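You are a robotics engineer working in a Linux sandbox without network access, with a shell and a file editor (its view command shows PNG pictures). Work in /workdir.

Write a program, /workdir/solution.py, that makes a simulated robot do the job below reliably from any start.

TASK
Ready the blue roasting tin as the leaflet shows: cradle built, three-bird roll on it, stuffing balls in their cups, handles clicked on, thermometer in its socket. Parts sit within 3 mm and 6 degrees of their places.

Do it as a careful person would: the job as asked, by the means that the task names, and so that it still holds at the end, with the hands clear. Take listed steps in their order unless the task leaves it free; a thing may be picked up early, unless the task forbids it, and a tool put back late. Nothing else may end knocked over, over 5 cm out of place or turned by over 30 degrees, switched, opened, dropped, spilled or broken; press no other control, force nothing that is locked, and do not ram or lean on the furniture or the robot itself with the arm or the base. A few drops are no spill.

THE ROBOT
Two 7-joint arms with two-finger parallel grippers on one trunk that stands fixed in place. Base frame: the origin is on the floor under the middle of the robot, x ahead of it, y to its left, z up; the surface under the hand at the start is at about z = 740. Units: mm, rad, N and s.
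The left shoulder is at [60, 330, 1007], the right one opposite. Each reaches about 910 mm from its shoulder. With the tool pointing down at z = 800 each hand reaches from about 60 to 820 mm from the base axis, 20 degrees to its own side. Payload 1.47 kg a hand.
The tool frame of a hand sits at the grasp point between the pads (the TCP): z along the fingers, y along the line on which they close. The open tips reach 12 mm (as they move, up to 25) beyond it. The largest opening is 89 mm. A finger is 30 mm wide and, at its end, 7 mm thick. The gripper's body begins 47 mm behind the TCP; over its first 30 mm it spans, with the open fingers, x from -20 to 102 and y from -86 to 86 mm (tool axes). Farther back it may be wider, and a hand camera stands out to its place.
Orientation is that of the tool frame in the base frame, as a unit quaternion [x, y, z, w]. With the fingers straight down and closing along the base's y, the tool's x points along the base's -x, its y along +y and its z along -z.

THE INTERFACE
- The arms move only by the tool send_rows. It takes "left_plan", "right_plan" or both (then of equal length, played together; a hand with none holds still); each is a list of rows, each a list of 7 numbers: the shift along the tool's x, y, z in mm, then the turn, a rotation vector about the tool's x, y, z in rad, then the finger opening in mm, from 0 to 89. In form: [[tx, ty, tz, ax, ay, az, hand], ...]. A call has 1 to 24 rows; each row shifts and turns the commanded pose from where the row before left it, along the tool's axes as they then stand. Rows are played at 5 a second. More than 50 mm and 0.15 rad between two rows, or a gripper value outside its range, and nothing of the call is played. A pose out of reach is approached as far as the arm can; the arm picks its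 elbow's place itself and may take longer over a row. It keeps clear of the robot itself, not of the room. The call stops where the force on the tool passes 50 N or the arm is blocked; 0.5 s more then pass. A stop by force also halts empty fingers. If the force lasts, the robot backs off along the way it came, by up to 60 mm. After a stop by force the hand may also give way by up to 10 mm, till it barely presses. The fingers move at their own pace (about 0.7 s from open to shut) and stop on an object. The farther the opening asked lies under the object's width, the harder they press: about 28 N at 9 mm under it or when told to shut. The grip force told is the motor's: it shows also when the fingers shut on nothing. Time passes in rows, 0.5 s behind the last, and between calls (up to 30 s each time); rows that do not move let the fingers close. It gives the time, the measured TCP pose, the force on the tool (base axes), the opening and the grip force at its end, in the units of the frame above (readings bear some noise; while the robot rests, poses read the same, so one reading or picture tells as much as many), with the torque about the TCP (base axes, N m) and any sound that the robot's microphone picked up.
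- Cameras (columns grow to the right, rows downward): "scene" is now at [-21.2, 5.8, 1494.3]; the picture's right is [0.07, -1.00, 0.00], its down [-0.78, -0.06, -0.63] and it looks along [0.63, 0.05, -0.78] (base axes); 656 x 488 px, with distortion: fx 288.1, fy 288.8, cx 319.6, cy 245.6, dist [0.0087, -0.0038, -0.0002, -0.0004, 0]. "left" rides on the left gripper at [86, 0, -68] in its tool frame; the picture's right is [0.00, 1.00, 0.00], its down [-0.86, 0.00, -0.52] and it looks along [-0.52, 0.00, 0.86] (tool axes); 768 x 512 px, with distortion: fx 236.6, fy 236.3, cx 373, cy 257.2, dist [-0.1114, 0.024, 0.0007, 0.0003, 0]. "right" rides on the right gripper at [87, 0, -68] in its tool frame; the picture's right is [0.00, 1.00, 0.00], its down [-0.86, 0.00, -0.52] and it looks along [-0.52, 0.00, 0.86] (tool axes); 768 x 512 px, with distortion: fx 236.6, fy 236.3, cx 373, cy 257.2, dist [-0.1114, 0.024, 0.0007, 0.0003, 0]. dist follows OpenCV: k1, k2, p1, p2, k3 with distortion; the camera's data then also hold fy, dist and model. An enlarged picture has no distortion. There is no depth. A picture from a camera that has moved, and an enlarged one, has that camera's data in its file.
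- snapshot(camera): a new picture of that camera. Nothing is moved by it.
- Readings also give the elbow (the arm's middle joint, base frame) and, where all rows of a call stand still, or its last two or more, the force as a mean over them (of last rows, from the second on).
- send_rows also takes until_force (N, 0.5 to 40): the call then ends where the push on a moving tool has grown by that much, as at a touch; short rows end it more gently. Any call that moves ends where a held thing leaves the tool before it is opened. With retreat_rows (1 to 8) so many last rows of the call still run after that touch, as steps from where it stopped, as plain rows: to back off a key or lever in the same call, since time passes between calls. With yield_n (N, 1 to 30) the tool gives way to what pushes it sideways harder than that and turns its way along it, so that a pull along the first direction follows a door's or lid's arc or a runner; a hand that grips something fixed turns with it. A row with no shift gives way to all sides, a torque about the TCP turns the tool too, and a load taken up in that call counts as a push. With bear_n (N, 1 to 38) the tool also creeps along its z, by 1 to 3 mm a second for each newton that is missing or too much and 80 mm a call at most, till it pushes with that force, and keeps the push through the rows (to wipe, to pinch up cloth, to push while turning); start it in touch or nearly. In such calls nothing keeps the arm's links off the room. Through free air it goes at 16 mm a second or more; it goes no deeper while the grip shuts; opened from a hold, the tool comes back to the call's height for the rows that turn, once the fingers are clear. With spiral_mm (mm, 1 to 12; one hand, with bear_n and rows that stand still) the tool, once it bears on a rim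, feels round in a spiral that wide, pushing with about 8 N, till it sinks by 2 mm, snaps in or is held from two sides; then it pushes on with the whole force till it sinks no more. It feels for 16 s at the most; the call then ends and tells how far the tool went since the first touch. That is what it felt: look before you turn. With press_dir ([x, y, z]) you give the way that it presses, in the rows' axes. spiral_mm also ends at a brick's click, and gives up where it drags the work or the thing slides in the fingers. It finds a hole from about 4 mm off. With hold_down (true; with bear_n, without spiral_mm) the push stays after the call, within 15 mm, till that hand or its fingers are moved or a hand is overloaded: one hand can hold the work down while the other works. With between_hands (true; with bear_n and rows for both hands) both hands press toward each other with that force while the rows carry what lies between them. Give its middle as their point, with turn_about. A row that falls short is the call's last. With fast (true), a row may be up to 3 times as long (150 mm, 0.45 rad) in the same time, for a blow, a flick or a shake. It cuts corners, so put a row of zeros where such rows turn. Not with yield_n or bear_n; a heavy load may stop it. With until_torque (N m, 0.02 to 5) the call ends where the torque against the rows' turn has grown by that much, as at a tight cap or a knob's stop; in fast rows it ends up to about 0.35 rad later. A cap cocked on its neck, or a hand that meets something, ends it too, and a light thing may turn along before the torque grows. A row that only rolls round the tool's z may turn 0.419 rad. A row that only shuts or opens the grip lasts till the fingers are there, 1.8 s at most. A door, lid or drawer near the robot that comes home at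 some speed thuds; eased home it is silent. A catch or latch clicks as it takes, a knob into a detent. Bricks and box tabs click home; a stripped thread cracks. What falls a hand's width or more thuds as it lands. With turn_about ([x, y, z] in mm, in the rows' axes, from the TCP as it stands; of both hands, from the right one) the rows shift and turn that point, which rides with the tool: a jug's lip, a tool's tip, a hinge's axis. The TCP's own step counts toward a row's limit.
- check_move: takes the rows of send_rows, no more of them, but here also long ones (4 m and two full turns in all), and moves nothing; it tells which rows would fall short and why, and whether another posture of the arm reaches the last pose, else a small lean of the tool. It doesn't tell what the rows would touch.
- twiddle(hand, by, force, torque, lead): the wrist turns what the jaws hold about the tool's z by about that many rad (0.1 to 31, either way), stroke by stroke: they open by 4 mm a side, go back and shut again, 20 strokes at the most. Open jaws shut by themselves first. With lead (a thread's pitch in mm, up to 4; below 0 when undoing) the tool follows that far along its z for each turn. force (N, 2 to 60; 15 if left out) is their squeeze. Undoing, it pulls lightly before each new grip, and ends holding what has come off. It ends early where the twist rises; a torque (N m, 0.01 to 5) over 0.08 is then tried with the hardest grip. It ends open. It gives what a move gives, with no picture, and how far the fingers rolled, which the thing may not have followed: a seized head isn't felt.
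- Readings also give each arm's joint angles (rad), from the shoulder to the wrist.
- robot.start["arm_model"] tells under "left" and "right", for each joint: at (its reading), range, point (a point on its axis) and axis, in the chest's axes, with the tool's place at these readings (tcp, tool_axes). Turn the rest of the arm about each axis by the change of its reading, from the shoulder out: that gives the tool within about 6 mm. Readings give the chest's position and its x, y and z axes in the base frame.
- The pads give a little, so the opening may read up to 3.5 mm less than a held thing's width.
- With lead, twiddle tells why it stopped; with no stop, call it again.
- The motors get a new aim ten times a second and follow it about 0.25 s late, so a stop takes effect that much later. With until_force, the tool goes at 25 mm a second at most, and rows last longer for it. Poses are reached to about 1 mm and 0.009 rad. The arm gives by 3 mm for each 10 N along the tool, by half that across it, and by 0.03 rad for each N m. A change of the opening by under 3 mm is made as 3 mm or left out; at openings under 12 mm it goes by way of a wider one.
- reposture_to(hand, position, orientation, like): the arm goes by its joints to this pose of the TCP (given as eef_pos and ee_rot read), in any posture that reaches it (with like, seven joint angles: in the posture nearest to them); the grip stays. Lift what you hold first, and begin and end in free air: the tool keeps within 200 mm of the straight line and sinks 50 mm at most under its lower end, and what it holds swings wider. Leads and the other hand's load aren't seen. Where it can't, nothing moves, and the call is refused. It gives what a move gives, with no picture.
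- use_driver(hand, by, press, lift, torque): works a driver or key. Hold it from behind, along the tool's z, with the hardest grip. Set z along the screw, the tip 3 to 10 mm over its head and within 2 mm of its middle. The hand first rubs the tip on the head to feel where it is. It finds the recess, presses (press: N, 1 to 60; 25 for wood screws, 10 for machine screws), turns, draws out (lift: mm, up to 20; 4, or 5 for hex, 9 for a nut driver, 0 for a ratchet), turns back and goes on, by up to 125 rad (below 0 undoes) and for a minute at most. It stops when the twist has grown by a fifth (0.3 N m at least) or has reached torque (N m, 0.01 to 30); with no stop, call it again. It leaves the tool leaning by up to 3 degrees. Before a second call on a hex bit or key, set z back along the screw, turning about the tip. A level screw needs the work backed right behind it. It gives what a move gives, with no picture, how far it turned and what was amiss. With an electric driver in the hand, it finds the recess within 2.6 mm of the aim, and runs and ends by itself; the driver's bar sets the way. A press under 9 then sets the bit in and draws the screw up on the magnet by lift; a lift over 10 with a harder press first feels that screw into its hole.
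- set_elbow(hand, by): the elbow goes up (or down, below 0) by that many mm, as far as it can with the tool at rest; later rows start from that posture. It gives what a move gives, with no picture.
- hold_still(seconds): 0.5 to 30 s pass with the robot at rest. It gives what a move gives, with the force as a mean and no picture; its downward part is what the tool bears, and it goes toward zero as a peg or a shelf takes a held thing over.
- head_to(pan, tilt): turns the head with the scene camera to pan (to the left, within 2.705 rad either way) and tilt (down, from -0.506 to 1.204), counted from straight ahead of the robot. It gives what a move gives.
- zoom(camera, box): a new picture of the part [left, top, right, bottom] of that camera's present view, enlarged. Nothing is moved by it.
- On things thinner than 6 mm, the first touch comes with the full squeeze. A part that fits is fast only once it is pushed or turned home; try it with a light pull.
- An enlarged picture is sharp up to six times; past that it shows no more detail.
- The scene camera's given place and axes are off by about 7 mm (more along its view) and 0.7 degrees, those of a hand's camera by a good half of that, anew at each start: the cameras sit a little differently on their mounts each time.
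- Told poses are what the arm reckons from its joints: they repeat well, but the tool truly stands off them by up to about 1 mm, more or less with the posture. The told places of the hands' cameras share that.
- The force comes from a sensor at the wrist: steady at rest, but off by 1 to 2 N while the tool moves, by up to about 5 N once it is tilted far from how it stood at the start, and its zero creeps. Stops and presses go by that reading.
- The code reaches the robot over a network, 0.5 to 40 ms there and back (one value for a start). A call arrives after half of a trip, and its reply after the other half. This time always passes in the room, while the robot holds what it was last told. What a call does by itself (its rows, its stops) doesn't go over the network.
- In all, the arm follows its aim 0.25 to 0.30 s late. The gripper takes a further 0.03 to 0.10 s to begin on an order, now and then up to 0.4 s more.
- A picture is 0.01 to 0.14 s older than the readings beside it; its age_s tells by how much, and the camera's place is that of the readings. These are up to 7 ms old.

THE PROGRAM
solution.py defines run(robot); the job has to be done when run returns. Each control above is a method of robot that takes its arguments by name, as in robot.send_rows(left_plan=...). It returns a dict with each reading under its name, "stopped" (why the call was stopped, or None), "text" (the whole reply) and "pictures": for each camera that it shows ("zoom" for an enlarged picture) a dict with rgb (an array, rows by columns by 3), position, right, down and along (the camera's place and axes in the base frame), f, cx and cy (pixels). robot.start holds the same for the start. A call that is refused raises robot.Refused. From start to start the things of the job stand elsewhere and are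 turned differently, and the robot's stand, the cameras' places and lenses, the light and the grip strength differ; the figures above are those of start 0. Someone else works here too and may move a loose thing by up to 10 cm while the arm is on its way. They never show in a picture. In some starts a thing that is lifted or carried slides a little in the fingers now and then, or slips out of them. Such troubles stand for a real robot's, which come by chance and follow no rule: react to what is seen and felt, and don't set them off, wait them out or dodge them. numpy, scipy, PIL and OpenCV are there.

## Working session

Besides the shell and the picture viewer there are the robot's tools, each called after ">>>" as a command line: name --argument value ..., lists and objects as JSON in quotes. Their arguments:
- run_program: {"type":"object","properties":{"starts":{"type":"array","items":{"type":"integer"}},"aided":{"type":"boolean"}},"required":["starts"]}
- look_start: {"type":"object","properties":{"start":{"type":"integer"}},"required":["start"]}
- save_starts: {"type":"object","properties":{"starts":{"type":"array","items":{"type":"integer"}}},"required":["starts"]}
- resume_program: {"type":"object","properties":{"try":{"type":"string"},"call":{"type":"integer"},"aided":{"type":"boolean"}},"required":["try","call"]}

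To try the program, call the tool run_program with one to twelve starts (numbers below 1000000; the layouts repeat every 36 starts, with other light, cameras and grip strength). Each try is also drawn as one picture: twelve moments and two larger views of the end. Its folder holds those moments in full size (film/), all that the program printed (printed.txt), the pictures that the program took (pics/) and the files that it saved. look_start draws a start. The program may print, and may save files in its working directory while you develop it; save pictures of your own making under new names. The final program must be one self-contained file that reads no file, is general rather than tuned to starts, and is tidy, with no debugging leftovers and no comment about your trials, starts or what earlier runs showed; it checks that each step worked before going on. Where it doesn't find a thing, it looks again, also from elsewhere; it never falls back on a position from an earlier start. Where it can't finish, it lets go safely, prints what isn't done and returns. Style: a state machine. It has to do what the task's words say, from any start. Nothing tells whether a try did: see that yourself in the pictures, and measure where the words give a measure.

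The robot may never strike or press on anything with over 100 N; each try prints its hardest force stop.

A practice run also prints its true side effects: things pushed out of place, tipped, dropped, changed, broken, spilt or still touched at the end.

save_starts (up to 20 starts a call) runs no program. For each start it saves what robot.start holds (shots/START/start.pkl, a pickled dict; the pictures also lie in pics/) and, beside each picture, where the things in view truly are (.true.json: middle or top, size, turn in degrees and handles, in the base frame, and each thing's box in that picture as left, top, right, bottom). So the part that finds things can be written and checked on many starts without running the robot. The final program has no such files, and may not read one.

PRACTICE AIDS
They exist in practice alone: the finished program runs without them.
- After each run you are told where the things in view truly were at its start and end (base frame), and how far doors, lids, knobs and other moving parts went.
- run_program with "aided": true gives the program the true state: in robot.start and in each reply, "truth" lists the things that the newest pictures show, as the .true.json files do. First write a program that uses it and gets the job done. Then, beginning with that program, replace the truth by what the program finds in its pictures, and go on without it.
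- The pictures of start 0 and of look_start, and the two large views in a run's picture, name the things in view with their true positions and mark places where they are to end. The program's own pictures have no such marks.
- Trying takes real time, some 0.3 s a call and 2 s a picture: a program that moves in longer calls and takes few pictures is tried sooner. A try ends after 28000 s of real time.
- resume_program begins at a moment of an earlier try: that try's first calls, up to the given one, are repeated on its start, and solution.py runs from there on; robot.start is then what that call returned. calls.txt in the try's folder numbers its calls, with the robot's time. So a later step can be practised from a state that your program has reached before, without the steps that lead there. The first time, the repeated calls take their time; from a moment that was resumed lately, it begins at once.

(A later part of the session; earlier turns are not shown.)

```bash
cd /workdir; cat src/40_arm.py src/50_hand.py
```

```text
# ---------------------------------------------------------------- what an arm can reach, and the room it needs

def shoulder(side):
    return np.array([60.0, 330.0 * side, 1007.0])


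def dot(a, b):
    return (a * b).sum(-1)


def posture(side, T):
    """Joint angles with the elbow up, and the places of elbow and wrist, for tool poses T (any leading axes)."""
    upper, fore, upper_bend, fore_bend = 297.7, 351.2, 0.177, 0.223
    x, z = T[..., :3, 0], T[..., :3, 2]
    flange = T[..., :3, 3] - 247 * z - shoulder(side)
    forearm = unit(flange * [1, 1, 0])
    for _ in range(6):
        offset = unit(forearm - z * dot(forearm, z)[..., None])
        wrist = flange - 76 * offset
        span, outward = np.linalg.norm(wrist, axis=-1), unit(wrist * [1, 1, 0])
        rise = np.arcsin(wrist[..., 2] / span)
        at_shoulder = np.arccos(((upper ** 2 + span ** 2 - fore ** 2) / (2 * upper * span)).clip(-1, 1))
        at_wrist = np.arccos(((fore ** 2 + span ** 2 - upper ** 2) / (2 * fore * span)).clip(-1, 1))
        pitch = (rise - at_wrist - fore_bend)[..., None]
        forearm = outward * np.cos(pitch) + Z * np.sin(pitch)

    def angle(a, b, axis):
        return np.arctan2(dot(np.cross(a, b), axis), dot(a, b))

    joints = np.stack([-side * angle(X, outward, Z), np.pi / 2 - rise - at_shoulder - upper_bend, 0 * span,
                       upper_bend + fore_bend + at_shoulder + at_wrist,
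                       -side * angle(np.cross(Z, outward), np.cross(forearm, z), forearm),
                       np.arccos(dot(forearm, z).clip(-1, 1)), -side * angle(offset, x, z)], -1)
    lift = (rise + at_shoulder)[..., None]
    return joints, shoulder(side) + upper * (outward * np.cos(lift) + Z * np.sin(lift)), shoulder(side) + wrist


def strain(side, T, slack=0.0):
    """How awkward tool poses are for the arm; infinite where it can't take them. slack eases the limits."""
    joints = posture(side, T)[0]
    inward, q = joints[..., 0], np.moveaxis(np.abs(joints), -1, 0)
    able = ((inward < 1.3 + slack) & (q[3] > 0.66 - slack) & (q[3] < 2.9) & (q[4] < 1.9 + slack)
            & (q[5] > 0.3 - slack) & (q[5] < 2.6) & (q[6] < 2.75 + slack))
    cost = (2.5 * (inward - 0.6).clip(0) + 6 * (0.95 - q[3]).clip(0) + 0.3 * q[4] + 3 * (0.6 - q[5]).clip(0)
            + 0.1 * q[6] + 2 * (q[6] - 1.9).clip(0))
    return np.where(able, cost, np.inf)


def finger_boxes(gap):
    """Boxes (low and high corner, tool frame) round the finger on the +y side: pad, backing and links."""
    y, tip = gap / 2, fingertips(gap)
    return np.array([[(-15, y, tip - 45), (15, y + 7, tip)],
                     [(-9, y, tip - 45), (9, y + 13, tip - 9)],
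                     [(-15, max(y - 20, 0), -47), (15, y + 18, tip - 41)],
                     [(-9, y, -80), (9, y + 34, tip - 51)],
                     [(-9, y, -85), (9, min(y + 52, 86), tip - 60)]])


BODY_BOXES = np.array([[(-26, 0, -85), (26, 52, -47)], [(-38, 0, -170), (38, 52, -85)],
                       [(-56, 0, -126), (0, 20, -83)], [(68, 0, -105), (106, 20, -58)],
                       [(25, 0, -135), (90, 12, -88)]], float)


def box_distance(points, boxes):
    outside = np.maximum(boxes[:, None, 0] - points, points - boxes[:, None, 1])
    return np.sqrt((outside.clip(0) ** 2).sum(-1)) + outside.max(-1).clip(None, 0)


def link_distance(points, a, b):
    along = ((points - a) @ (b - a) / ((b - a) @ (b - a))).clip(0, 1)
    return np.linalg.norm(points - a - along[:, None] * (b - a), axis=1)


class Clutter:
    """Points on everything that hand and arm have to keep clear of."""

    FAR = 30.0

    def __init__(self, points):
        points = points[np.unique(np.rint(points / 1.5) @ [1e8, 1e4, 1], return_index=True)[1]]
        self.points = points[points[:, 2] > TABLE + 2]
        self.tall = self.points[self.points[:, 2] > TABLE + 60]
        self.tree = cKDTree(self.points)
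        self.patches = {}

    def gap_to(self, points):
        return min(self.tree.query(points, distance_upper_bound=self.FAR)[0].min(), self.FAR)

    def near(self, point):
        cell = tuple(np.rint(point / 30) * 30)
        if cell not in self.patches:
            self.patches[cell] = self.points[self.tree.query_ball_point(cell, 185)]
        return self.patches[cell]

    def round_hand(self, T, gap, most=FAR):
        """Free space round the gripper at pose T."""
        boxes = np.r_[finger_boxes(gap), BODY_BOXES]
        slope = T[2, :3]
        lowest = ((T[2, 3] + boxes[:, :, 0] * slope[0]).min(1) + (boxes[:, :, 2] * slope[2]).min(1)
                  - boxes[:, 1, 1] * abs(slope[1]))
        x, y, z = local = T[:3, :3].T @ (self.near(carry(T, (20, 0, -65))) - T[:3, 3]).T
        np.abs(y, out=y)
        half = np.where(z > -47 + most, 15, np.where(x > 0, 106, 56))
        local = local[:, (z < 25 + most) & (np.abs(x) < half + most) & (y < min(gap / 2 + 52, 86) + most)]
        return min(box_distance(local.T, boxes).min(initial=most), 2 * (lowest.min() - TABLE))

    def round_arm(self, side, T):
        """Free space round the wrist and the forearm."""
        _, elbow, wrist = posture(side, T)
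        neck, flange = carry(T, [(0, 0, -185), (0, 0, -255)])
        hinge, middle = 35 * unit(np.cross(wrist - elbow, T[:3, 2])), 0.6 * wrist + 0.4 * elbow
        links = ((neck, flange, 50), (flange, wrist, 52), (wrist - hinge, wrist + hinge, 52), (wrist, middle, 62),
                 (middle, elbow, 84))
        return min(min(link_distance(self.tall, a, b).min(initial=1e3), min(a[2], b[2]) - TABLE) - radius
                   for a, b, radius in links)

    def round(self, side, T, gap, most=FAR):
        return min(self.round_hand(T, gap, most), self.round_arm(side, T) / 2)


def tool_pose(place, yaw, lean=(0.0, 0.0)):
    """Fingers down, the camera's side toward yaw; lean (degrees along x and y) swings the fingertips that way."""
    return twist([*place, lean[1], -lean[0], 0]) @ turn(Z, yaw) @ turn(X, 180)


def tool_angles(T):
    """The yaw and lean of tool_pose."""
    lean = unit(T[:2, 2]) * np.degrees(np.arccos(np.clip(-T[2, 2], -1, 1)))
    return yaw_of(inverse(tool_pose((0, 0, 0), 0, lean) @ turn(X, 180)) @ T), lean


def raised(T, by):
    return shift(0, 0, by) @ T


def sweep(side, A, B):
    """Poses in a straight line from A to B, with the wrist turning the way that keeps it off its stop."""
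    ends = []
    for T in (A, B):
        yaw, lean = tool_angles(T)
        x, y = T[:2, 3] - shoulder(side)[:2]
        bearing = np.degrees(np.arctan2(y, x))
        ends.append(np.r_[T[:3, 3], bearing + wrap(yaw - bearing), lean])
    change = ends[1] - ends[0]
    count = int(max(np.linalg.norm(change[:3]) / 20, np.linalg.norm(change[3:]) / 6)) + 2
    return np.array([tool_pose(v[:3], v[3], v[4:]) for v in np.linspace(*ends, count)])


# ---------------------------------------------------------------- cameras and hands

class Camera:
    """Takes enlarged pictures; mount corrects the camera's told pose."""

    def __init__(self, robot, name):
        self.robot, self.name = robot, name
        self.lens = robot.start["pictures"][name]
        self.mount = np.eye(4)

    def picture(self, pose, points):
        """A picture that holds the points, with the camera at pose.

        The place told with a picture stands a little off the arm's readings, so the one derived from these is kept."""
        size = np.array(self.lens["rgb"].shape[1::-1])
        local = carry(inverse(pose @ self.mount), points)
        plane = (local[:, :2] / np.maximum(local[:, 2:], 10)).clip(-1.6, 1.6)
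        square = (plane ** 2).sum(1, keepdims=True).clip(0, 2.5)
        k1, k2 = self.lens.get("dist", (0, 0))[:2]
        pixels = self.lens["f"] * plane * (1 + k1 * square + k2 * square ** 2) + [self.lens["cx"], self.lens["cy"]]
        low, high = pixels.min(0).clip(0, size), pixels.max(0).clip(0, size)
        half = size * np.clip(((high - low) / size).max(), 1 / 6, 0.98) / 2
        middle = ((low + high) / 2).clip(half, size - half)
        box = [int(v) for v in np.r_[middle - half, middle + half]]
        data = self.robot.zoom(camera=self.name, box=box)["pictures"]["zoom"]
        picture = Picture(dict(data, position=pose[:3, 3]), self.mount)
        _CALLS[1] += 1; picture.number = _CALLS[1] - 1; _CALLS[0] += 1; log("    zoom", picture.number, box)  #dev
        return picture


def paced(path, speed):
    """One pose a row along the path; fast moves ease in and out."""
    steps = np.array([untwist(inverse(A) @ B) for A, B in zip(path, path[1:])])
    lengths = np.maximum(np.linalg.norm(steps[:, :3], axis=1), 5.5 * np.linalg.norm(steps[:, 3:], axis=1)) + 1e-6
    marks = np.r_[0, np.cumsum(lengths)]
    pace = np.ones(int(np.ceil(marks[-1] * 5 / speed)))
    if speed > 60 and marks[-1] > 8:
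        pace = np.r_[0.25, 0.6, pace[1:], 0.6, 0.25]
    poses = []
    for mark in np.cumsum(pace) / pace.sum() * marks[-1]:
        k = min(np.searchsorted(marks, mark), len(steps)) - 1
        poses.append(path[k] @ twist(steps[k] * (mark - marks[k]) / lengths[k]))
    return poses


class Hand:
    """One arm with its gripper and camera. aim is the commanded pose, pose the measured one.

    rest is out of the head's view of the table. Between there and gate the arm goes by its joints, which keeps the
    elbow off the wall. failures are poses at which something went wrong. tip is where the fingers truly stand in the
    told tool frame, and bias is how far off this arm reckons the tin."""

    def __init__(self, robot, name):
        self.robot, self.name = robot, name
        self.side = 1 if name == "left" else -1
        self.camera, self.tip = Camera(robot, name), np.eye(4)
        self.note(robot.start)
        self.aim, self.opening = self.pose, min(self.gap, 89.0)
        self.parked, self.failures, self.bias = False, [], np.eye(4)
        self.camera_on_tool = inverse(self.pose) @ camera_pose(self.camera.lens)
        self.rest = tool_pose((230, 360, 1200) if self.side > 0 else (260, -450, 1170), 0)
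        self.gate = tool_pose((480, 280 * self.side, 940), 0)

    def note(self, reply):
        def read(key):
            return np.array(reply[f"{self.name}_{key}"], float)

        told = shift(*read("eef_pos"))
        told[:3, :3] = Rotation.from_quat(read("ee_rot")).as_matrix()
        self.pose = told @ self.tip
        self.force, self.torque, self.joints = read("ft_force"), read("wrist_torque"), read("joint angles")
        self.gap, self.squeeze, self.elbow = float(read("finger_gap")), float(read("gripper_force")), read("elbow")
        self.stopped = reply["stopped"]
        self.snapped = any(line.startswith("heard") and "snap" in line for line in reply["text"].splitlines())
        log_reply(self, reply)  #dev

    def move_tip(self, by):
        self.tip, self.pose, self.aim = self.tip @ by, self.pose @ by, self.aim @ by
        self.camera_on_tool = inverse(by) @ self.camera_on_tool

    def play(self, poses, **options):
        """Passes through the poses, one a row. False if the move was cut short."""
        for first in range(0, len(poses), 24):
            path = [self.aim, *poses[first:first + 24]]
            steps = [untwist(inverse(A) @ B) for A, B in zip(path, path[1:])]
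            told = (untwist(self.tip @ twist(step) @ inverse(self.tip)) for step in steps)
            rows = [[*step[:3].tolist(), *np.radians(step[3:]).tolist(), float(self.opening)] for step in told]
            log("play", len(rows), options)  #dev
            self.aim = path[-1]  #dev
            self.note(self.robot.send_rows(**{self.name + "_plan": rows}, **options))
            self.aim = path[-1]
            if self.stopped:
                passed = (A @ twist(step * share) for A, step in zip(path, steps) for share in np.linspace(0, 1, 21))
                self.aim = min(passed, key=lambda T: sum(apart(T, self.pose)))
            if self.stopped or "until_force" not in options:
                self.track()
            if self.stopped:
                return False
        return True

    def track(self):
        """Rows are relative, so aim can drift from what the arm is really told: this keeps it near the measured pose."""
        error = untwist(inverse(self.aim) @ self.pose).reshape(2, 3)
        excess = (np.linalg.norm(error, axis=1, keepdims=True) - [[1.0], [0.55]]).clip(0)
        self.aim = self.aim @ twist((unit(error) * excess).ravel())

    def follow(self, legs, speed=200.0, **options):
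        """Moves along the legs (lists of poses) at up to speed, in mm/s."""
        poses = [self.aim]
        for leg in legs:
            poses += paced([poses[-1], *leg], speed)
        return self.play(poses[1:] + poses[-1:] * (not options), **options)

    def go(self, T, speed=120.0, **options):
        return self.follow([[T]], speed, **options)

    def feel(self, T, speed, force):
        """Moves to T, unless it meets something first. True if it did."""
        speed = max(speed, apart(self.aim, T)[0] / 4.6)
        return not self.go(T, speed, until_force=force)

    def press(self, force):
        """Pushes straight down in short steps till something snaps or the force is reached, and eases off again.

        The arm gives outward as it pushes, so the aim is drawn in to match. True if something snapped."""
        aim, start, free, snapped = self.aim, self.pose[:3, 3], self.force, False
        outward = unit((start - shoulder(self.side))[:2])
        for _ in range(16):
            if snapped or self.force[2] - free[2] > force:
                break
            aside = 0.3 * (self.force - free)[:2] - 0.5 * (self.pose[:3, 3] - start)[:2] - 0.75 * outward
            self.play([shift(*aside, -2.5) @ self.aim], until_force=40)
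            snapped = self.snapped
        self.follow([[raised(aim, self.pose[2, 3] - start[2])]], 30, until_force=40)
        return snapped

    def settle(self, T, within=0.25):
        """Goes to T and corrects what the arm falls short by sideways."""
        self.go(T, 60)
        for _ in range(4):
            error = T[:2, 3] - self.pose[:2, 3]
            if np.linalg.norm(error) > within:
                self.go(shift(*0.8 * error) @ self.aim)

    def open_to(self, opening):
        self.opening = float(np.clip(opening, 0, 89))
        self.play([self.aim])

    def pinch(self, opening):
        """Shuts the fingers on something soft, a little farther each time, till they hold it lightly."""
        for _ in range(4):
            self.open_to(opening)
            self.play([self.aim])
            if self.squeeze > 2.3:
                break
            self.open_to(opening + 3.5)
            opening -= 1.1

    def swing_to(self, T):
        """Goes to T by the joints, into the elbow-up posture."""
        try:
            self.note(self.robot.reposture_to(hand=self.name, position=(T @ inverse(self.tip))[:3, 3].tolist(),
                                              orientation=Rotation.from_matrix(T[:3, :3]).as_quat().tolist(),
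                                              like=posture(self.side, T)[0].tolist()))
        except self.robot.Refused as refusal:
            log("REFUSED", refusal)  #dev
            return False
        self.aim = self.pose if self.stopped else T
        return not self.stopped

    def picture(self, points):
        """A picture of the points. It also tells where the tool stood, and the fingers as solids."""
        picture = self.camera.picture(self.pose @ self.camera_on_tool, points)
        picture.tool = picture.told @ inverse(self.camera_on_tool)
        fingers = Shape(mesh=100.0)
        for (low, high), k in itertools.product(finger_boxes(self.gap), (1, -1)):
            fingers.box(low * [1, k, 1], high * [1, k, 1])
        picture.screens = picture.fingers = list(fingers.solids_at(picture.tool))
        return picture
```

```bash
cd /workdir; cat src/70_plan.py; cat dev/srch.py dev/v.py dev/ed.py dev/lg.py dev/tinset.py
```

```text
# ---------------------------------------------------------------- choosing grips and paths

HOVER, LEAST_ROOM = 70.0, 0.6


@dataclass(eq=False)
class Move:
    """One hand takes a thing with the tool at pick, and lets go of it with the tool at put.

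    place is None where the thing is only shifted, and grip too where the fingers, open by opening, only drag it."""

    hand: Hand
    thing: Thing
    grip: Grip
    opening: float
    pick: np.ndarray
    put: np.ndarray
    place: Place = None
    shifts: bool = True


def backed(T, by=HOVER):
    return T @ shift(0, 0, -by)


class Options:
    """Tool poses for one end of a move, by grip, site and twin. The room round one is checked once it is a favourite."""

    def __init__(self, hand, holds, sites, clutter_at, spread):
        self.side, self.holds, self.clutter_at, self.spread = hand.side, holds, clutter_at, spread
        self.poses = poses = sites @ np.array([grip.pose for grip in holds])[:, None, None]
        lean = np.degrees(np.arccos(np.clip(-poses[..., 2, 2], -1, 1)))
        heights = sites[..., 2, 3] - sites[..., 2, 3].min(-1, keepdims=True)
        self.costs = np.where(lean < 62, 0.03 * lean + 0.5 * heights, np.inf)
        for variants in (poses, backed(poses), raised(poses, 50)):
            able = np.isfinite(self.costs)
            self.costs[able] += strain(hand.side, variants[able]) / 3
        for T in hand.failures:
            self.costs += 6 * (np.abs(poses - T).max(-2) @ [25, 25, 25, 1] < 9)
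        self.checked = np.zeros(self.costs.shape, bool)

    def best(self):
        return self.costs.reshape(len(self.costs), -1).min(1)

    def favourite(self, k):
        return (k, *np.unravel_index(self.costs[k].argmin(), self.costs.shape[1:]))

    def settled(self, k):
        """Whether the favourite with grip k has been checked before; checks it otherwise."""
        index = self.favourite(k)
        if self.checked[index]:
            return True
        T, clutter, shut, room = self.poses[index], self.clutter_at(index[1]), self.holds[k].width, 12.0
        wide = shut + self.spread
        for pose, gap in ((T, wide), (T, shut), (backed(T, 20), wide), (backed(T), wide), (raised(T, 20), shut),
                          (raised(T, 50), shut)):
            room = clutter.round_hand(pose, gap, room) if room > LEAST_ROOM else room
        for pose in (T, backed(T), raised(T, 50)):
            room = min(room, clutter.round_arm(self.side, pose) / 2) if room > LEAST_ROOM else room
        self.costs[index] += 6 / room - 6 / 12 if room > LEAST_ROOM else np.inf
        self.checked[index] = True
        return False


def plan_move(world, hands, things, goals, rough=False):
    """The easiest way to take one of the things to one of the goal poses, or None. The first hand is preferred."""
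    kind = things[0].kind
    holds = [grip for grip in kind.grips if rough or not grip.rough]
    starts = np.array([thing.pose for thing in things])[:, None] @ np.array(kind.twins)
    round_thing = functools.cache(lambda k: world.clutter(things[k]))
    round_goal = world.clutter(things[0] if len(things) == 1 else None)
    choices = [(hand, Options(hand, holds, starts, round_thing, kind.margin),
                Options(hand, holds, np.array(goals)[None], lambda _: round_goal, kind.slack)) for hand in hands]
    extras = np.add.outer(0.7 * np.arange(len(hands)), [grip.cost for grip in holds])
    while True:
        totals = np.array([picks.best() + puts.best() for _, picks, puts in choices]) + extras
        choice, k = np.unravel_index(totals.argmin(), totals.shape)
        if np.isinf(totals[choice, k]):
            return None
        hand, picks, puts = choices[choice]
        if puts.settled(k) and picks.settled(k):
            pick, put = picks.favourite(k), puts.favourite(k)
            return Move(hand, things[pick[1]], holds[k], holds[k].width + kind.margin, picks.poses[pick], puts.poses[put])


def plan_put(world, hand, width, goals):
    """The best of the goal poses for the thing that the hand holds, or None."""
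    held, clutter = world.held, world.clutter()
    puts = Options(hand, [Grip(inverse(held.pose), width)], np.array(goals)[None], lambda _: clutter,
                   held.kind.slack)
    while np.isfinite(puts.best()[0]):
        if puts.settled(0):
            return goals[puts.favourite(0)[2]]
    return None


def seats(world, place):
    """All the poses in which a part may be let go of at its place."""
    twins = place.kind.twins
    if place.kind is BALL:
        twins = [raised(T, by) for T in spins(Z, (90, 98, 82), HALF_TURNS) for by in (0, 5, 9)]
    if place.kind is THERMOMETER:
        twins = [raised(T, 18) for T in twins]
    return world.tin.pose @ place.pose @ np.array(twins)


def free_spots(world, without=None):
    """Spots on the free table in front of the robot, the handiest first."""
    xs, ys = np.arange(max(world.bounds()[0][0] + 60, 300), 640, 20), np.arange(-300, 400, 20)
    spots = np.array([spot for spot in itertools.product(xs, ys) if world.floor((*spot, 0)) == TABLE])
    spots = spots[cKDTree(world.clutter(without).points[:, :2]).query(spots)[0] > 45]
    return spots[np.argsort(np.linalg.norm((spots - [400, 0]) * [1, 1.3], axis=1))]


def rest_spots(world, thing, count=14):
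    """Poses in which the thing could be laid down on the free table."""
    kind, low = thing.kind, world.bounds()[0]
    taken = cKDTree(world.clutter(thing).points[:, :2])
    rest, chosen, poses = list(kind.rests.values())[-1][-1], [], []
    for spot in free_spots(world, thing):
        if len(chosen) < count and all(np.linalg.norm(spot - other) > 50 for other in chosen):
            turned = [flat(*spot, TABLE, yaw) @ rest for yaw in np.arange(0, kind.period or 1, 30)]
            turned = [T for T in turned if taken.query(carry(T, kind.shape.skin[::5])[:, :2])[0].min() > 25
                      and carry(T, kind.shape.skin)[:, 0].min() > low[0] + 25]
            chosen, poses = chosen + [spot] * bool(turned), poses + turned
    return poses


def plan_relay(world, hands, things, goals):
    """A move to a spot from which a second move reaches one of the goals."""
    kind = things[0].kind
    stops = [Thing(kind, T) for T in rest_spots(world, things[0])]
    for _ in range(4):
        onward = plan_move(world, world.hands, stops, goals) if stops else None
        if not onward:
            return None
        move = plan_move(world, hands, things, onward.thing.pose @ np.array(kind.twins), rough=True)
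        if move:
            return move
        stops.remove(onward.thing)
    return None


def plan_drag(world, hands, thing):
    """A move that hooks the fingers behind a handle, at its middle or else at one end, and draws it toward free room."""
    clutter, inward = world.clutter(thing), unit((*free_spots(world)[0], TABLE) - thing.pose[:3, 3])
    hooks = [(0, 60, distance) for distance in (90, 75, 60, 45, 30)] + [(along, 4, 35) for along in (20, -20, 48, -48)]
    for (along, opening, distance), lean, twin, flip, hand in itertools.product(hooks, (15, 25, 35, 42, 49), HALF_TURNS,
                                                                                HALF_TURNS, hands):
        toward = thing.pose @ twin @ turn(Z, 90)
        pick = (toward @ shift(-12 - 9.5 * np.tan(np.radians(lean)), along, -2) @ turn(X, 180) @ turn(Y, -lean)
                @ shift(-15, 0, -fingertips(opening)) @ flip)
        slides = [shift(*toward[:3, 0] * by) for by in np.linspace(0, distance, 5)]
        poses = [slide @ T for slide in slides[::2] for T in (pick, backed(pick))]
        if (toward[:3, 0] @ inward > 0.2 and np.isfinite(strain(hand.side, np.array(poses))).all()
                and all(clutter.gap_to(carry(slide, thing.skin)) > 5 for slide in slides[1:])
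                and all(clutter.round(hand.side, T, opening) > 2 for T in poses)):
            return Move(hand, thing, None, opening, pick, slides[-1] @ pick)
    return None


def plan_step(world, hands, things, place):
    """A move straight to the place, or else one that makes such a move possible."""
    goals = seats(world, place)
    move = plan_move(world, hands, things, goals)
    if move:
        move.place, move.shifts = place, False
    move = move or plan_relay(world, hands, things, goals)
    for thing in things if place.kind is HANDLE else ():
        move = move or plan_drag(world, hands, thing)
    return move


def within_reach(side, T):
    """T, drawn in toward the shoulder as far as the arm needs."""
    inward = unit((shoulder(side) - T[:3, 3]) * [1, 1, 0])
    poses = np.array([shift(*(inward * by)) @ T for by in range(0, 200, 10)])
    return poses[(posture(side, poses)[0][:, 3] > 0.66).argmax()]


def detours(side, A, B):
    """Ways from A to B as lists of stops: straight, then over ever higher arches, then round by chance."""
    def lifted(T, height):
        return within_reach(side, raised(T, height - T[2, 3])) if height > T[2, 3] else T

    for height in (0, 850, 875, 900, 930, 970):
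        yield [A, lifted(A, height), lifted(B, height), B]
    random = np.random.default_rng(0)
    for k in range(400):
        stops = []
        for near, far in ((A, B), (B, A)):
            T = (near if random.random() < 0.7 else far).copy()
            T[:3, 3] = near[:3, 3] + (far - near)[:3, 3] * random.uniform(0, 0.5)
            scatter = (30 + k / 3) * random.normal([-0.4, -0.4 * side, 0.8], 0.7)
            scatter[2] = max(scatter[2], min(A[2, 3], B[2, 3]) - T[2, 3])
            stops.append(within_reach(side, shift(*scatter) @ T))
        yield [A, *stops, B]


def plan_path(hand, goal, clutter, load=None):
    """Straight legs from the hand's pose to goal that keep clear, or None. load: points on what the hand holds."""
    def room(T):
        space = clutter.round(hand.side, T, max(hand.opening, hand.gap), 16)
        if load is not None:
            points = carry(T, load)
            space = min(space, clutter.gap_to(points), points[:, 2].min() - TABLE)
        return space

    def passable(path):
        if np.abs(np.diff(posture(hand.side, path)[0], axis=0)).max() > 0.6:
            return False
        if np.isinf(strain(hand.side, path[2:], 0.15)).any():
            return False
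        needs = np.min([0.7 * space - 1 + 0.08 * np.linalg.norm(path[:, :3, 3] - T[:3, 3], axis=1)
                        for T, space in ends], 0)
        return all(room(path[k]) >= min(needs[k], 14) for k in np.random.default_rng(0).permutation(len(path)))

    ends = [(T, room(T)) for T in (hand.aim, goal)]
    for stops in detours(hand.side, hand.aim, goal):
        legs = [sweep(hand.side, A, B) for A, B in zip(stops, stops[1:]) if A is not B]
        if passable(np.concatenate(legs)):
            return legs
    return None


def viewpoint(hand, clutter, point, distance, twist_by=0.0):
    """A pose from which the hand's camera sees the point, the camera's side turned by twist_by from outward."""
    outward = unit((point - shoulder(hand.side))[:2])
    yaw = np.degrees(np.arctan2(outward[1], outward[0])) + twist_by
    for farther, lean, slant in itertools.product((0, 40, 90), (0, 15, 30), (26, 13, 0)):
        T = tool_pose((0, 0, 0), yaw, outward * lean)
        ray = carry(T @ turn(Y, -slant), Z)
        T = shift(*(point - (distance + farther) * ray - carry(T, hand.camera_on_tool[:3, 3]))) @ T
        if strain(hand.side, T) < 3 and clutter.round(hand.side, T, hand.opening) > 18:
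            return T
    return None


import sys; sys.path.insert(0,'/workdir/dev')
from fits import *
class R: start={}
def searches(r): return pickle.load(open(f'/workdir/runs/{r}/searches.pkl','rb'))
def case(r,k):
    plain,point,ps=searches(r)[k]; job=v._revive(plain,{},R); out=[]
    z=zooms(r); own=len(re.findall(r'^ +zoom \d+ ',open(f'/workdir/runs/{r}/log.txt').read(),re.M))
    for n,pose,tool,fingers in ps:
        p=load(r+'/',z[len(z)-own+n]); p.pose,p.tool,p.number=pose,tool,n; p.fingers=p.screens=fingers; out.append(p)
    return job.world,point,out
def lost(r):
    """index of the search that follows each loss"""
    k=-1; out=[]; pend=None
    for l in open(f'/workdir/runs/{r}/log.txt'):
        if l.startswith('LOST'): pend=l.split()[1]
        if l.startswith('searching'):
            k+=1
            if pend: out.append((k,pend)); pend=None
    return out
def crop(p,items,centre,half,w):
    s=max(1,w/(2*half*p.scale(centre))); im=draw(p,items,s,0.7); u,vv=(p.project(centre)*s).astype(int); h=int(half*p.scale(centre)*s)
    im=np.pad(im,((2*h,2*h),(2*h,2*h),(0,0))); u=int(np.clip(u,-h,768*s+h)); vv=int(np.clip(vv,-h,512*s+h))
    return cv2.resize(im[vv+h:vv+3*h,u+h:u+3*h],(w,w),interpolation=cv2.INTER_AREA)
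def label(im,t): cv2.putText(im,t,(4,18),0,0.55,(0,0,0),3); cv2.putText(im,t,(4,18),0,0.55,(255,255,0),1); return im
import sys,glob,json,pickle,time
OFFLINE=1
sys.path.insert(0,'/workdir/dev')
for _f in sorted(glob.glob('/workdir/src/[0-8]*.py')): exec(compile(open(_f).read(),_f,'exec'))
from PIL import Image
np.set_printoptions(precision=2,suppress=True,linewidth=170)
def load(run,n,mount=np.eye(4)):
    f=glob.glob(f'/workdir/runs/{run}'+('' if run.endswith('/') else '*')+f'/pics/{n:03d}_*.png')[0]
    c=json.load(open(f[:-4]+'.json')); c['rgb']=np.array(Image.open(f).convert('RGB')); return Picture(c,mount)
def draw(p,items,s=1,gamma=1.0):
    im=cv2.resize(p.rgb,None,fx=s,fy=s,interpolation=cv2.INTER_CUBIC)
    if gamma!=1: im=(255*(im/255.)**gamma).astype(np.uint8)
    cols=[(255,255,0),(0,255,0),(255,0,255),(0,255,255)]
    for k,(sh,T) in enumerate(items):
        _,px,n=p.outline(sh,T)
        for (u,v),(a,b) in zip((px+0.5)*s-0.5,n):
            cv2.line(im,(int((u-1.2*b)*16),int((v+1.2*a)*16)),(int((u+1.2*b)*16),int((v-1.2*a)*16)),cols[k%4],1,cv2.LINE_AA,4)
    return im
def sheet(ims,cols=2,out='/workdir/m1.png',w=None):
    if w: ims=[cv2.resize(i,(w,w*2//3),interpolation=cv2.INTER_AREA) for i in ims]
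    ims=list(ims)
    while len(ims)%cols: ims.append(ims[0]*0)
    Image.fromarray(np.vstack([np.hstack(ims[k:k+cols]) for k in range(0,len(ims),cols)])).save(out)
def tri(obs):
    A=np.zeros((3,3));b=np.zeros(3); L=[(p.eye,p.rays(uv)) for p,uv in obs]
    for o,d in L:
        M=np.eye(3)-np.outer(d,d);A+=M;b+=M@o
    p=np.linalg.solve(A,b)
    return p,np.array([np.linalg.norm(np.cross(p-o,d)) for o,d in L])
def top(p,c,half,z,s=3):
    xs=np.arange(-half[0],half[0],1/s); ys=np.arange(half[1],-half[1],-1/s)
    G=np.stack([*np.meshgrid(xs,ys),np.full((len(ys),len(xs)),z)],-1)
    im=cv2.remap(p.rgb,p.project(carry(c,G)).astype(np.float32),None,cv2.INTER_CUBIC)
    for x in range(-int(half[0]//10)*10,int(half[0]),10):
        for y in range(-int(half[1]//10)*10,int(half[1]),10):
            cv2.circle(im,(int(round((x+half[0])*s)),int(round((half[1]-y)*s))),1 if (x%50 or y%50) else 3,(255,255,0),-1)
    return im
def zooms(d): return sorted(int(f.split('/')[-1][:3]) for f in glob.glob(f'/workdir/runs/{d}/pics/*_zoom.png'))
def overhead(k,run='008'):
    d=f'{run}_start{k}'
    return from_above([load(d+'/',n) for n in zooms(d)[:6]],(150,-560),(1000,700))
S8=[0,1,3,4,5,6,7,8,9,10]
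def sub(f,a,b,n=1):
    f='/workdir/src/'+f if not f.startswith('/') else f
    import glob
    f=glob.glob(f+'*')[0]
    s=open(f).read(); assert s.count(a)>=1,(f,a)
    assert n!=1 or s.count(a)==1,('ambiguous',f,a)
    open(f,'w').write(s.replace(a,b))
def block(f,start,end,new):
    import glob
    f=glob.glob('/workdir/src/'+f+'*')[0]
    s=open(f).read(); assert s.count(start)==1,(f,start,s.count(start)); i=s.index(start); j=s.index(end,i+len(start)) if end else len(s)
    open(f,'w').write(s[:i]+new+s[j:])
import sys,glob,re
# lg.py RUN from to [grep]
d=sorted(glob.glob(f'/workdir/runs/{sys.argv[1]}*'))[0]
L=open(d+'/log.txt').read().split('\n')
a=int(sys.argv[2]) if len(sys.argv)>2 else 0; b=int(sys.argv[3]) if len(sys.argv)>3 else len(L)
pat=sys.argv[4] if len(sys.argv)>4 else ''
for i,l in list(enumerate(L))[a:b]:
    if pat and not re.search(pat,l): continue
    l=re.sub(r'\s+',' ',l).replace('[ ','[').replace(' ]',']').replace(' z 0.000 0.000 1.000','').replace('-0.000','0').replace('0.000','0')
    l=re.sub(r'(left|right) joints allow[^\]]*\]','',l)
    if 'q' not in sys.argv[5:]: l=re.sub(r' q \[[^\]]*\]','',l)
    print(i,l[:330])
import sys; sys.path.insert(0,'/workdir/dev')
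from fits import *
class R: start={}
def state(r,n): return v._revive(pickle.load(open(f'/workdir/runs/{rundir(r)}/state{n:03d}.pkl','rb'))[2],{},R)
def tinset(r,truth):
    L=open(f'/workdir/runs/{rundir(r)}/log.txt').read().split('\n'); F=[f for f in fits(r) if f[0]=='tin']; k=-1; out=[]; cp=None; st=''
    for l in L:
        if l.startswith('== '): st=l[3:]
        if l.startswith('checkpoint'): cp=int(l.split()[1])
        m=re.match(r' +([lr]) t .* gap ([\d.]+)',l)
        if m: side,gap=m.group(1),float(m.group(2))
        if l.startswith('  fit tin'):
            k+=1
            if st not in('CARRY','CHECK'): continue
            job=state(r,cp+(st=='CHECK')); h=[h for h in job.hands if h.name[0]==side][0]
            p=pic(r,F[k][1][0],F[k][2][0]); p.tool=p.told@inverse(h.camera_on_tool)
            fingers=Shape(mesh=100.0)
            for (low,high),s in itertools.product(finger_boxes(gap),(1,-1)): fingers.box(low*[1,s,1],high*[1,s,1])
            p.fingers=list(fingers.solids_at(p.tool)); job.world.move_tin(truth)
            job.world.shade([p],job.world.tin,job.held if st=='CARRY' else None); p.number=F[k][1][0]; p.fields={}
            out.append((r,side,st,len(job.world.placed),p.number,p.pose,p.screens,[(t.kind.name,t.pose) for t in job.world.placed]))
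    return out
if __name__=='__main__':
    T=flat(665,60,740,-90)
    S=tinset('011',T)+tinset('015',T); pickle.dump(S,open('/workdir/dev/tinset.pkl','wb')); print(len(S))
```

```bash
cd /workdir; python3 dev/lg.py 027_start12 1600 1670 '' q | cut -c1-300; ls runs/027_start12 | head -20
```

```text
1600  l t 919.1 [554.73 -35.39 852.75] e [-6.22 -3.16 -10.51 0.39 -0.9 -0.12] F [-1.5 0.6 15.3] M [0.04 -0.07 -0.01] gap 18.0 25.2 q [0.459 0.464 0.246 1.871 -0.599 0.602 -2.019] 
1601 play 1 {'until_force': 40}
1602  l t 919.8 [554.63 -35.18 852.25] e [-7.31 -3.68 -12.24 0.48 -1.12 -0.26] F [-0.3 0.5 17.9] M [-0.1 -0.19 0.04] gap 18.0 24.6 q [0.459 0.463 0.244 1.876 -0.604 0.593 -2.012] heard: snap
1603 play 3 {'until_force': 40}
1604  l t 921.0 [555.24 -34.49 851.65] e [0.11 -0.01 0.6 0.05 -0.43 -0.06] F [-0.7 0. 1.1] M [-0.03 -0.43 0.] gap 18.0 23.8 q [0.454 0.468 0.251 1.864 -0.593 0.613 -2.026] 
1605 == RELEASE
1606 checkpoint 86 call 571
1607 play 1 {}
1608  l t 922.2 [555.24 -34.49 852.15] e [-0.07 -0.01 0.13 0.17 0.05 -0.08] F [-0.9 0. 0.3] M [-0.01 -0.11 -0.01] gap 19.6 0.0 q [0.449 0.469 0.257 1.861 -0.581 0.618 -2.040] 
1609 play 5 {}
1610  l t 923.8 [546.74 -34.99 875.45] e [-0.09 -0.55 0.33 0.17 0.05 -0.08] F [-0.8 0.1 0.3] M [-0.02 -0.11 -0.01] gap 19.6 0.0 q [0.440 0.412 0.281 1.876 -0.550 0.658 -2.059] 
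1611 play 6 {}
1612  l t 925.5 [531.44 -34.39 918.15] e [-0.38 -0.03 -0.03 0.15 0.05 -0.2] F [-0.8 0.1 0.1] M [-0.02 -0.11 -0.01] gap 19.6 0.1 q [0.426 0.312 0.319 1.892 -0.487 0.738 -2.098] 
1613 == CHECK
1614  zoom 173 [261, 16, 702, 311]
1615 play 6 {}
1616  l t 927.3 [531.34 10.61 917.75] e [0.06 -0.03 0.23 0.17 0.05 -0.08] F [-0.7 0. 0.3] M [0. -0.1 -0.01] gap 19.6 0.0 q [0.349 0.218 0.314 2.021 -0.445 0.672 -2.180] 
1617  zoom 174 [188, 0, 702, 343]
1618  fit tin (564.9 60.9 740.5 yaw -90.1 z 0.001 0 1.000) moved [0.21 -0.09 0.5 -0.07 0.02 0.16] proof 0.78
1619  fit handle (564.7 -34.8 826.7 yaw -0.3) moved [0.11 -0.87 0. 0. 0. -0.12] proof 0.79
1620  fit handle (563.9 -34.6 827.6 yaw -0.4 z 0.004 -0.007 1.000) moved [-0.68 -0.64 0.86 0.39 0.24 -0.21] proof 0.78
1621 placed handle [0.11 -0.87 0. 0. 0. -0.12]
1622 == CHOOSE
1623 checkpoint 87 call 577
1624 move left handle (327.9 473.9 773.8 yaw -75.9 z -0.163 0.649 -0.743) -> (336.5 440.0 773.8 yaw -75.9 z -0.163 0.649 -0.743) False
1625 == AIM
1626 play 18 {}
1627  l t 934.3 [296.25 417.54 825.61] e [0.21 -0.52 0.07 0.11 0.08 0.25] F [-1.7 2.5 0.5] M [-0.34 -0.24 -0.13] gap 3.6 0.1 q [0.005 -0.236 0.159 2.834 -0.759 1.021 -0.606] 
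1628  zoom 175 [70, 119, 367, 317]
1629 play 6 {}
1630  l t 936.1 [340.05 429.34 825.51] e [-0.28 -0.88 0.65 0.11 0.08 0.25] F [-1.9 2.7 0.2] M [-0.33 -0.24 -0.13] gap 3.6 0.0 q [-0.035 -0.094 0.133 2.695 -0.822 1.012 -0.614] 
1631  zoom 176 [136, 112, 451, 322]
1632  fit handle (379.7 477.2 749.0 yaw 13.7 z 0.005 -0.006 1.000) moved [3. 5.79 1.52 0.4 0.18 -0.42] proof 0.87
1633  fit handle (379.7 476.8 749.2 yaw 14.0 z 0.008 -0.010 1.000) moved [2.88 5.44 1.69 0.67 0.29 -0.16] proof 0.87
1634 == CHOOSE
1635 checkpoint 88 call 581
1636 SETBACK the handle can't be brought to its place
1637 == RECOVER
1638 checkpoint 89 call 581
1639 play 9 {'until_force': 15}
1640  l t 943.6 [339.75 428.94 866.51] e [-0.69 -0.39 -0.38 0.18 0.17 0.23] F [-1.8 2.7 0.3] M [-0.33 -0.24 -0.13] gap 3.6 0.1 q [-0.016 -0.227 0.134 2.684 -0.740 1.110 -0.733] 
1641 == CHOOSE
1642 checkpoint 90 call 582
1643 == SEARCH
1644 play 24 {}
1645  l t 949.2 [324.63 360.46 969.05] e [0.54 0.4 0.56 -0.01 0.15 0.05] F [-0.8 1.4 0.3] M [-0.22 -0.14 -0.07] gap 88.8 0.0 q [-0.154 -0.827 0.271 2.735 -0.161 1.157 0.539] 
1646 play 11 {}
1647  l t 952.0 [318.75 363.13 984.16] e [-0.03 0.26 0.55 0.13 0.19 -0.01] F [-0.7 0.4 0.2] M [-0.06 -0.11 -0.03] gap 88.8 0.1 q [-0.379 -1.063 0.262 2.815 0.190 1.122 1.285] 
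1648  l t 953.1 [318.45 363.33 984.56] e [0.22 0.06 0.11 0.04 -0.05 0.04] F [-0.7 0.3 0.5] M [-0.06 -0.1 -0.03] gap 88.8 0.0 q [-0.072 -1.030 0.016 2.819 -0.089 1.110 1.532] 
1649  zoom 177 [146, 0, 541, 263]
1650 play 24 {}
1651  l t 959.3 [311.53 362.85 1029.99] e [-5.91 -2.84 -1.39 1.06 -0.54 -11.33] F [-0.6 0.5 0.4] M [-0.09 -0.1 -0.04] gap 88.8 0.1 q [0.464 -1.107 -0.297 2.672 -0.468 1.375 -0.119] stopped in row 24 (left hand): the arm was blocked (forearm on something outside); the com the left forearm leant on so
1652 SETBACK the arm was stopped on its way
1653 == RECOVER
1654 checkpoint 91 call 587
1655 == SURVEY
1656 play 9 {}
1657  l t 961.7 [480.21 281.98 939.49] e [0.21 -1.98 0.51 0.57 -0. 0.11] F [0.2 0.1 0.] M [-0.02 0. 0.] gap 88.8 0.1 q [0.585 -0.134 -0.452 2.257 -0.080 1.009 0.176] hardest press of base, trunk or arm so far: 56 N | stops so far: 1
1658  l t 963.5 [229.8 360.59 1200.19] e [-250.31 -79.69 -260.4 -0.26 0.23 -0.24] F [0.1 -0.1 -0.2] M [0.01 0. 0.] gap 88.8 0.1 q [-0.166 -0.857 -0.007 2.018 -0.002 1.977 -0.168] hardest press of base, trunk or arm so far: 56 N | stops so far: 1
1659  zoom 178 [363, 238, 557, 382]
1660  zoom 179 [216, 227, 399, 363]
1661  zoom 180 [86, 212, 269, 348]
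1662  zoom 181 [375, 163, 501, 257]
1663  zoom 182 [263, 155, 384, 245]
1664  zoom 183 [154, 140, 290, 241]
1665 room (181.9 506.1 740.0 yaw 0.0) 0.7 leaflet (785.9 98.2 740.0 yaw -0.4) 0.85
1666  in view tin (564.9 61.0 740.0 yaw -90.2) 0.79
1667  in view thermometer (694.0 6.4 760.4 yaw -104.9 z -0.176 -0.945 0.274) 0.7
1668 handle red [0.78]
1669  found handle (378.4 470.9 747.5 yaw 14.1)
calls.txt
film
film.png
fits.pkl
log.txt
pics
printed.txt
searches.pkl
solution.py
state000.pkl
state001.pkl
state002.pkl
state003.pkl
state004.pkl
state005.pkl
state006.pkl
state007.pkl
state008.pkl
state009.pkl
state010.pkl
```

```bash
cd /workdir; cat dev/fits.py; cat dev/x_drop.py; cat dev/mkresume.py; cat build.py
```

```text
import sys; sys.path.insert(0,'/workdir/dev')
import v; v.log=lambda *a:None
from v import *
import os,re
KINDS={k.name:k for k in (TIN,FRAME,ROD,ROLL,BALL,HANDLE,THERMOMETER,STAND,TRAY,ROLL.squashed)}
def rundir(r): return os.path.basename(sorted(glob.glob(f'/workdir/runs/{r}*'))[0])
def fits(r): return pickle.load(open(f'/workdir/runs/{rundir(r)}/fits.pkl','rb'))
def pic(r,n,pose=None):
    d=rundir(r); z=zooms(d); own=len(re.findall(r'^ +zoom \d+ ',open(f'/workdir/runs/{d}/log.txt').read(),re.M)); p=load(d+'/',z[len(z)-own+n])
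    if pose is not None: p.pose=pose
    return p
if __name__=='__main__':
    # fits.py RUN W COLS zoomnumbers...
    r=sys.argv[1]; F=fits(r); ims=[]
    for a in sys.argv[4:]:
        n=int(a.rstrip('x')); items=[]; p=pic(r,n)
        for name,nums,poses,T,proof in F:
            if n in nums: p.pose=poses[nums.index(n)]; items.append((KINDS[name].shape,T))
        im=draw(p,[] if a.endswith('x') else items[-3:],max(1,int(sys.argv[2])/768),0.75); cv2.putText(im,a,(5,25),0,0.8,(255,255,255),2); ims.append(cv2.resize(im,(int(sys.argv[2]),int(sys.argv[2])*2//3),interpolation=cv2.INTER_AREA))
    if os.path.exists('/workdir/m1.png'): os.remove('/workdir/m1.png')
    sheet(ims,int(sys.argv[3]))
DROP = {"frame": 0.5, "rod": 0.35, "roll": 0.6, "ball": 0.25, "handle": 0.5, "thermometer": 0.6}
_run0 = Job.run
def _run(job, state=State.START):
    import sys
    rng = np.random.default_rng(int(abs(job.hands[0].pose[0, 3]) * 1000 + job.robot.start["pictures"]["left"]["f"] * 1e3) + SEED)
    send, doom = job.robot.send_rows, {"at": None, "count": Counter()}
    names = list(DROP); first = FIRST[int(job.robot.start["pictures"]["left"]["f"] * 1e3 + SEED) % len(FIRST)]
    print("drops from", names[first])
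    for n in names[:first]: DROP[n] = 0
    DROP[names[first]] = max(DROP[names[first]], 0.5 + 0.4 * (first != 3 and first != 1))
    lift0, carry0 = job.lift, job.carry
    class Wrapped:
        def __getattr__(s, k): return getattr(job.robot, k)
        def send_rows(s, **kw):
            if doom.get("now") and job.world.held:
                key = [k for k in kw if k.endswith("_plan")][0]; rows = kw[key]
                k = int(len(rows) * doom["u"]); gap = job.hand.gap
                kw[key] = rows[:k] + [r[:6] + [min(gap + 14, 89.0)] for r in rows[k:k + 2]]
                r = dict(send(**kw)); r["stopped"] = "INJECTED: the held thing left the tool"; doom["now"] = doom["at"] = None
                return r
            return send(**kw)
    for h in job.hands: h.robot = Wrapped()
    def lift():
        name = job.world.held.kind.name; doom["at"] = None
        if rng.random() < DROP.get(name, 0) and job.setbacks == 0:
            doom["at"] = "lift" if rng.random() < 0.3 else "carry"; doom["u"] = rng.uniform(0.6, 0.99) if doom["at"] == "lift" else rng.uniform(0, 0.99)
        doom["now"] = doom["at"] == "lift"
        return lift0()
    def carry_():
        doom["now"] = doom["at"] == "carry"
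        return carry0()
    Job.lift, Job.carry = lambda s: lift(), lambda s: carry_()
    _run0(job, state)
Job.run = _run
SEED = 0; FIRST = [0, 1, 1, 2, 3, 4, 0]
import sys,glob,pickle,base64,zlib,subprocess
# mkresume.py RUN STATE [extra.py ...] : builds solution.py that resumes from that checkpoint
d=sorted(glob.glob(f'/workdir/runs/{sys.argv[1]}*'))[0]
raw=open(f'{d}/state{int(sys.argv[2]):03d}.pkl','rb').read()
name,call,_=pickle.loads(raw)
open('/workdir/dev/x_resume.py','w').write(f'''
import base64, zlib
def revived(robot):
    name, call, plain = pickle.loads(zlib.decompress(base64.b64decode({base64.b64encode(zlib.compress(raw))!r})))
    job = _revive(plain, {{}}, robot)
    _CALLS[2] = call
    for h in job.hands: h.note(robot.start) if h.name + "_eef_pos" in robot.start else None
    _CALLS[0] = 0
    fresh = Job.__new__(Job)
    for k, v in getattr(Job, "_defaults", {{}}).items():
        if not hasattr(job, k): setattr(job, k, v)
    return job, State[name]
def run(robot):
    job, state = revived(robot)
    if "experiment" in globals(): return experiment(job, state)
    job.run(state)
''')
subprocess.run(['python3','/workdir/build.py','/workdir/dev/x_resume.py',*sys.argv[3:]])
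print('try',d.split('/')[-1],'call',call,'state',name)
import glob,sys
final='final' in sys.argv
extra=[a for a in sys.argv[1:] if a.endswith('.py')]
files=sorted(glob.glob('/workdir/src/*.py'))
text=''.join(open(f).read() for f in files)
if final: text=''.join(l for l in text.splitlines(True) if not l.rstrip().endswith('#dev')).rstrip()+'\n'
text+=''.join('\n\n'+open(f).read() for f in extra)
compile(text,'solution.py','exec')
open('/workdir/solution.py','w').write(text); print(len(text.splitlines()),'lines')
```

```bash
cd /workdir; cat dev/fk.py | head -40; cat dev/swivel.py | head -50; grep -c "" runs/027_start12/printed.txt; cat runs/027_start12/printed.txt | head -30; grep -l "leant\|blocked" runs/*/log.txt
```

```text
import sys; sys.path.insert(0,'/workdir/dev')
from tinset import *
_st=pickle.load(open('/workdir/shots/0/start.pkl','rb'))
def fk(name,q):
    am=_st['arm_model'][name]; T=shift(0,0,1007.2); pts=[];axs=[]
    for k in range(7):
        p=np.array(am['point'][k]);a=np.array(am['axis'][k])
        pts.append(carry(T,p)); axs.append(T[:3,:3]@a)
        T=T@shift(*p)@turn(a,np.degrees(q[k]-am['at'][k]))@shift(*-p)
    return np.array(pts),np.array(axs),carry(T,am['tcp'])
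if __name__=='__main__':
    job=state('011',25); cl=job.world.clutter()
    for q in ([-0.218,0.997,0.265,1.131,-0.237,0.700,-1.600],[-0.197,1.103,0.255,1.023,-0.241,0.700,-1.606]):
        P,A,tcp=fk('left',q); print(P[3],P[5],P[6],tcp,A[4],A[5])
        room=job.world.room.skin
        d=link_distance(room,P[5],P[3]); print('seg',d.min(),room[d.argmin()])
        d=link_distance(room,P[5],P[5]+342*A[4]); print('axis',d.min(),room[d.argmin()])
    T=axes_pose(tcp,np.array([0.1,1,0]),np.array([0.4,-0.03,-0.92])); print(posture(1,T), cl.round_arm(1,T))
import sys; sys.path.insert(0,'/workdir/dev')
from fk import *
def swivel(name,q):
    P,A,tcp=fk(name,q); s,e,w=P[0],P[3],P[5]; u=unit(w-s); up=unit(Z-u*u[2]); d=(e-s)-u*((e-s)@u)
    return np.degrees(np.arctan2(d@np.cross(up,u),d@up)),e,tcp   # + = toward +y (for an arm pointing ahead)
if __name__=='__main__':
  for r in sys.argv[1:]:
    L=open(f'/workdir/runs/{rundir(r)}/log.txt').read().split('\n'); last={}; prev=''
    for l in L:
        m=re.match(r' +([lr]) t ([\d.]+) .* q \[([^\]]*)\]',l)
        if m:
            n={'l':'left','r':'right'}[m.group(1)]; q=np.array(m.group(3).split(),float); s,e,t=swivel(n,q)
            if n in last and abs(s-last[n][0])>4: print(r,n[0],m.group(2),prev[:8],'%.0f -> %.0f'%(last[n][0],s),last[n][1].round(),t.round(),'q7 %.1f %.1f'%(last[n][2],q[6]),'elbow',e.round(),'LEANT'*('leant' in l))
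            last[n]=(s,t,q[6])
        prev=l
13
slid rod [ 0.2  0.  -0.6  0.  -1.9 -0. ]
slid roll [ 0.2  0.   0.3 -0.  -1.2  0. ]
slid roll [ 0.4  0.   0.2 -0.  -0.7  0. ]
setback in CHECK the ball doesn't sit right
setback in CHECK the ball doesn't sit right
setback in CHECK the ball doesn't sit right
setback in CHOOSE the handle can't be brought to its place
setback in SEARCH the arm was stopped on its way
setback in CHOOSE shifting the handle doesn't bring it within reach
setback in CHOOSE shifting the handle doesn't bring it within reach
setback in CHOOSE shifting the handle doesn't bring it within reach
setback in CHOOSE shifting the handle doesn't bring it within reach
Stopped because shifting the handle doesn't bring it within reach. Not in place: 1 x handle, 1 x thermometer
runs/011_start0/log.txt
runs/017_start0/log.txt
runs/020_start0/log.txt
runs/026_start14/log.txt
runs/026_start4/log.txt
runs/027_start12/log.txt
```

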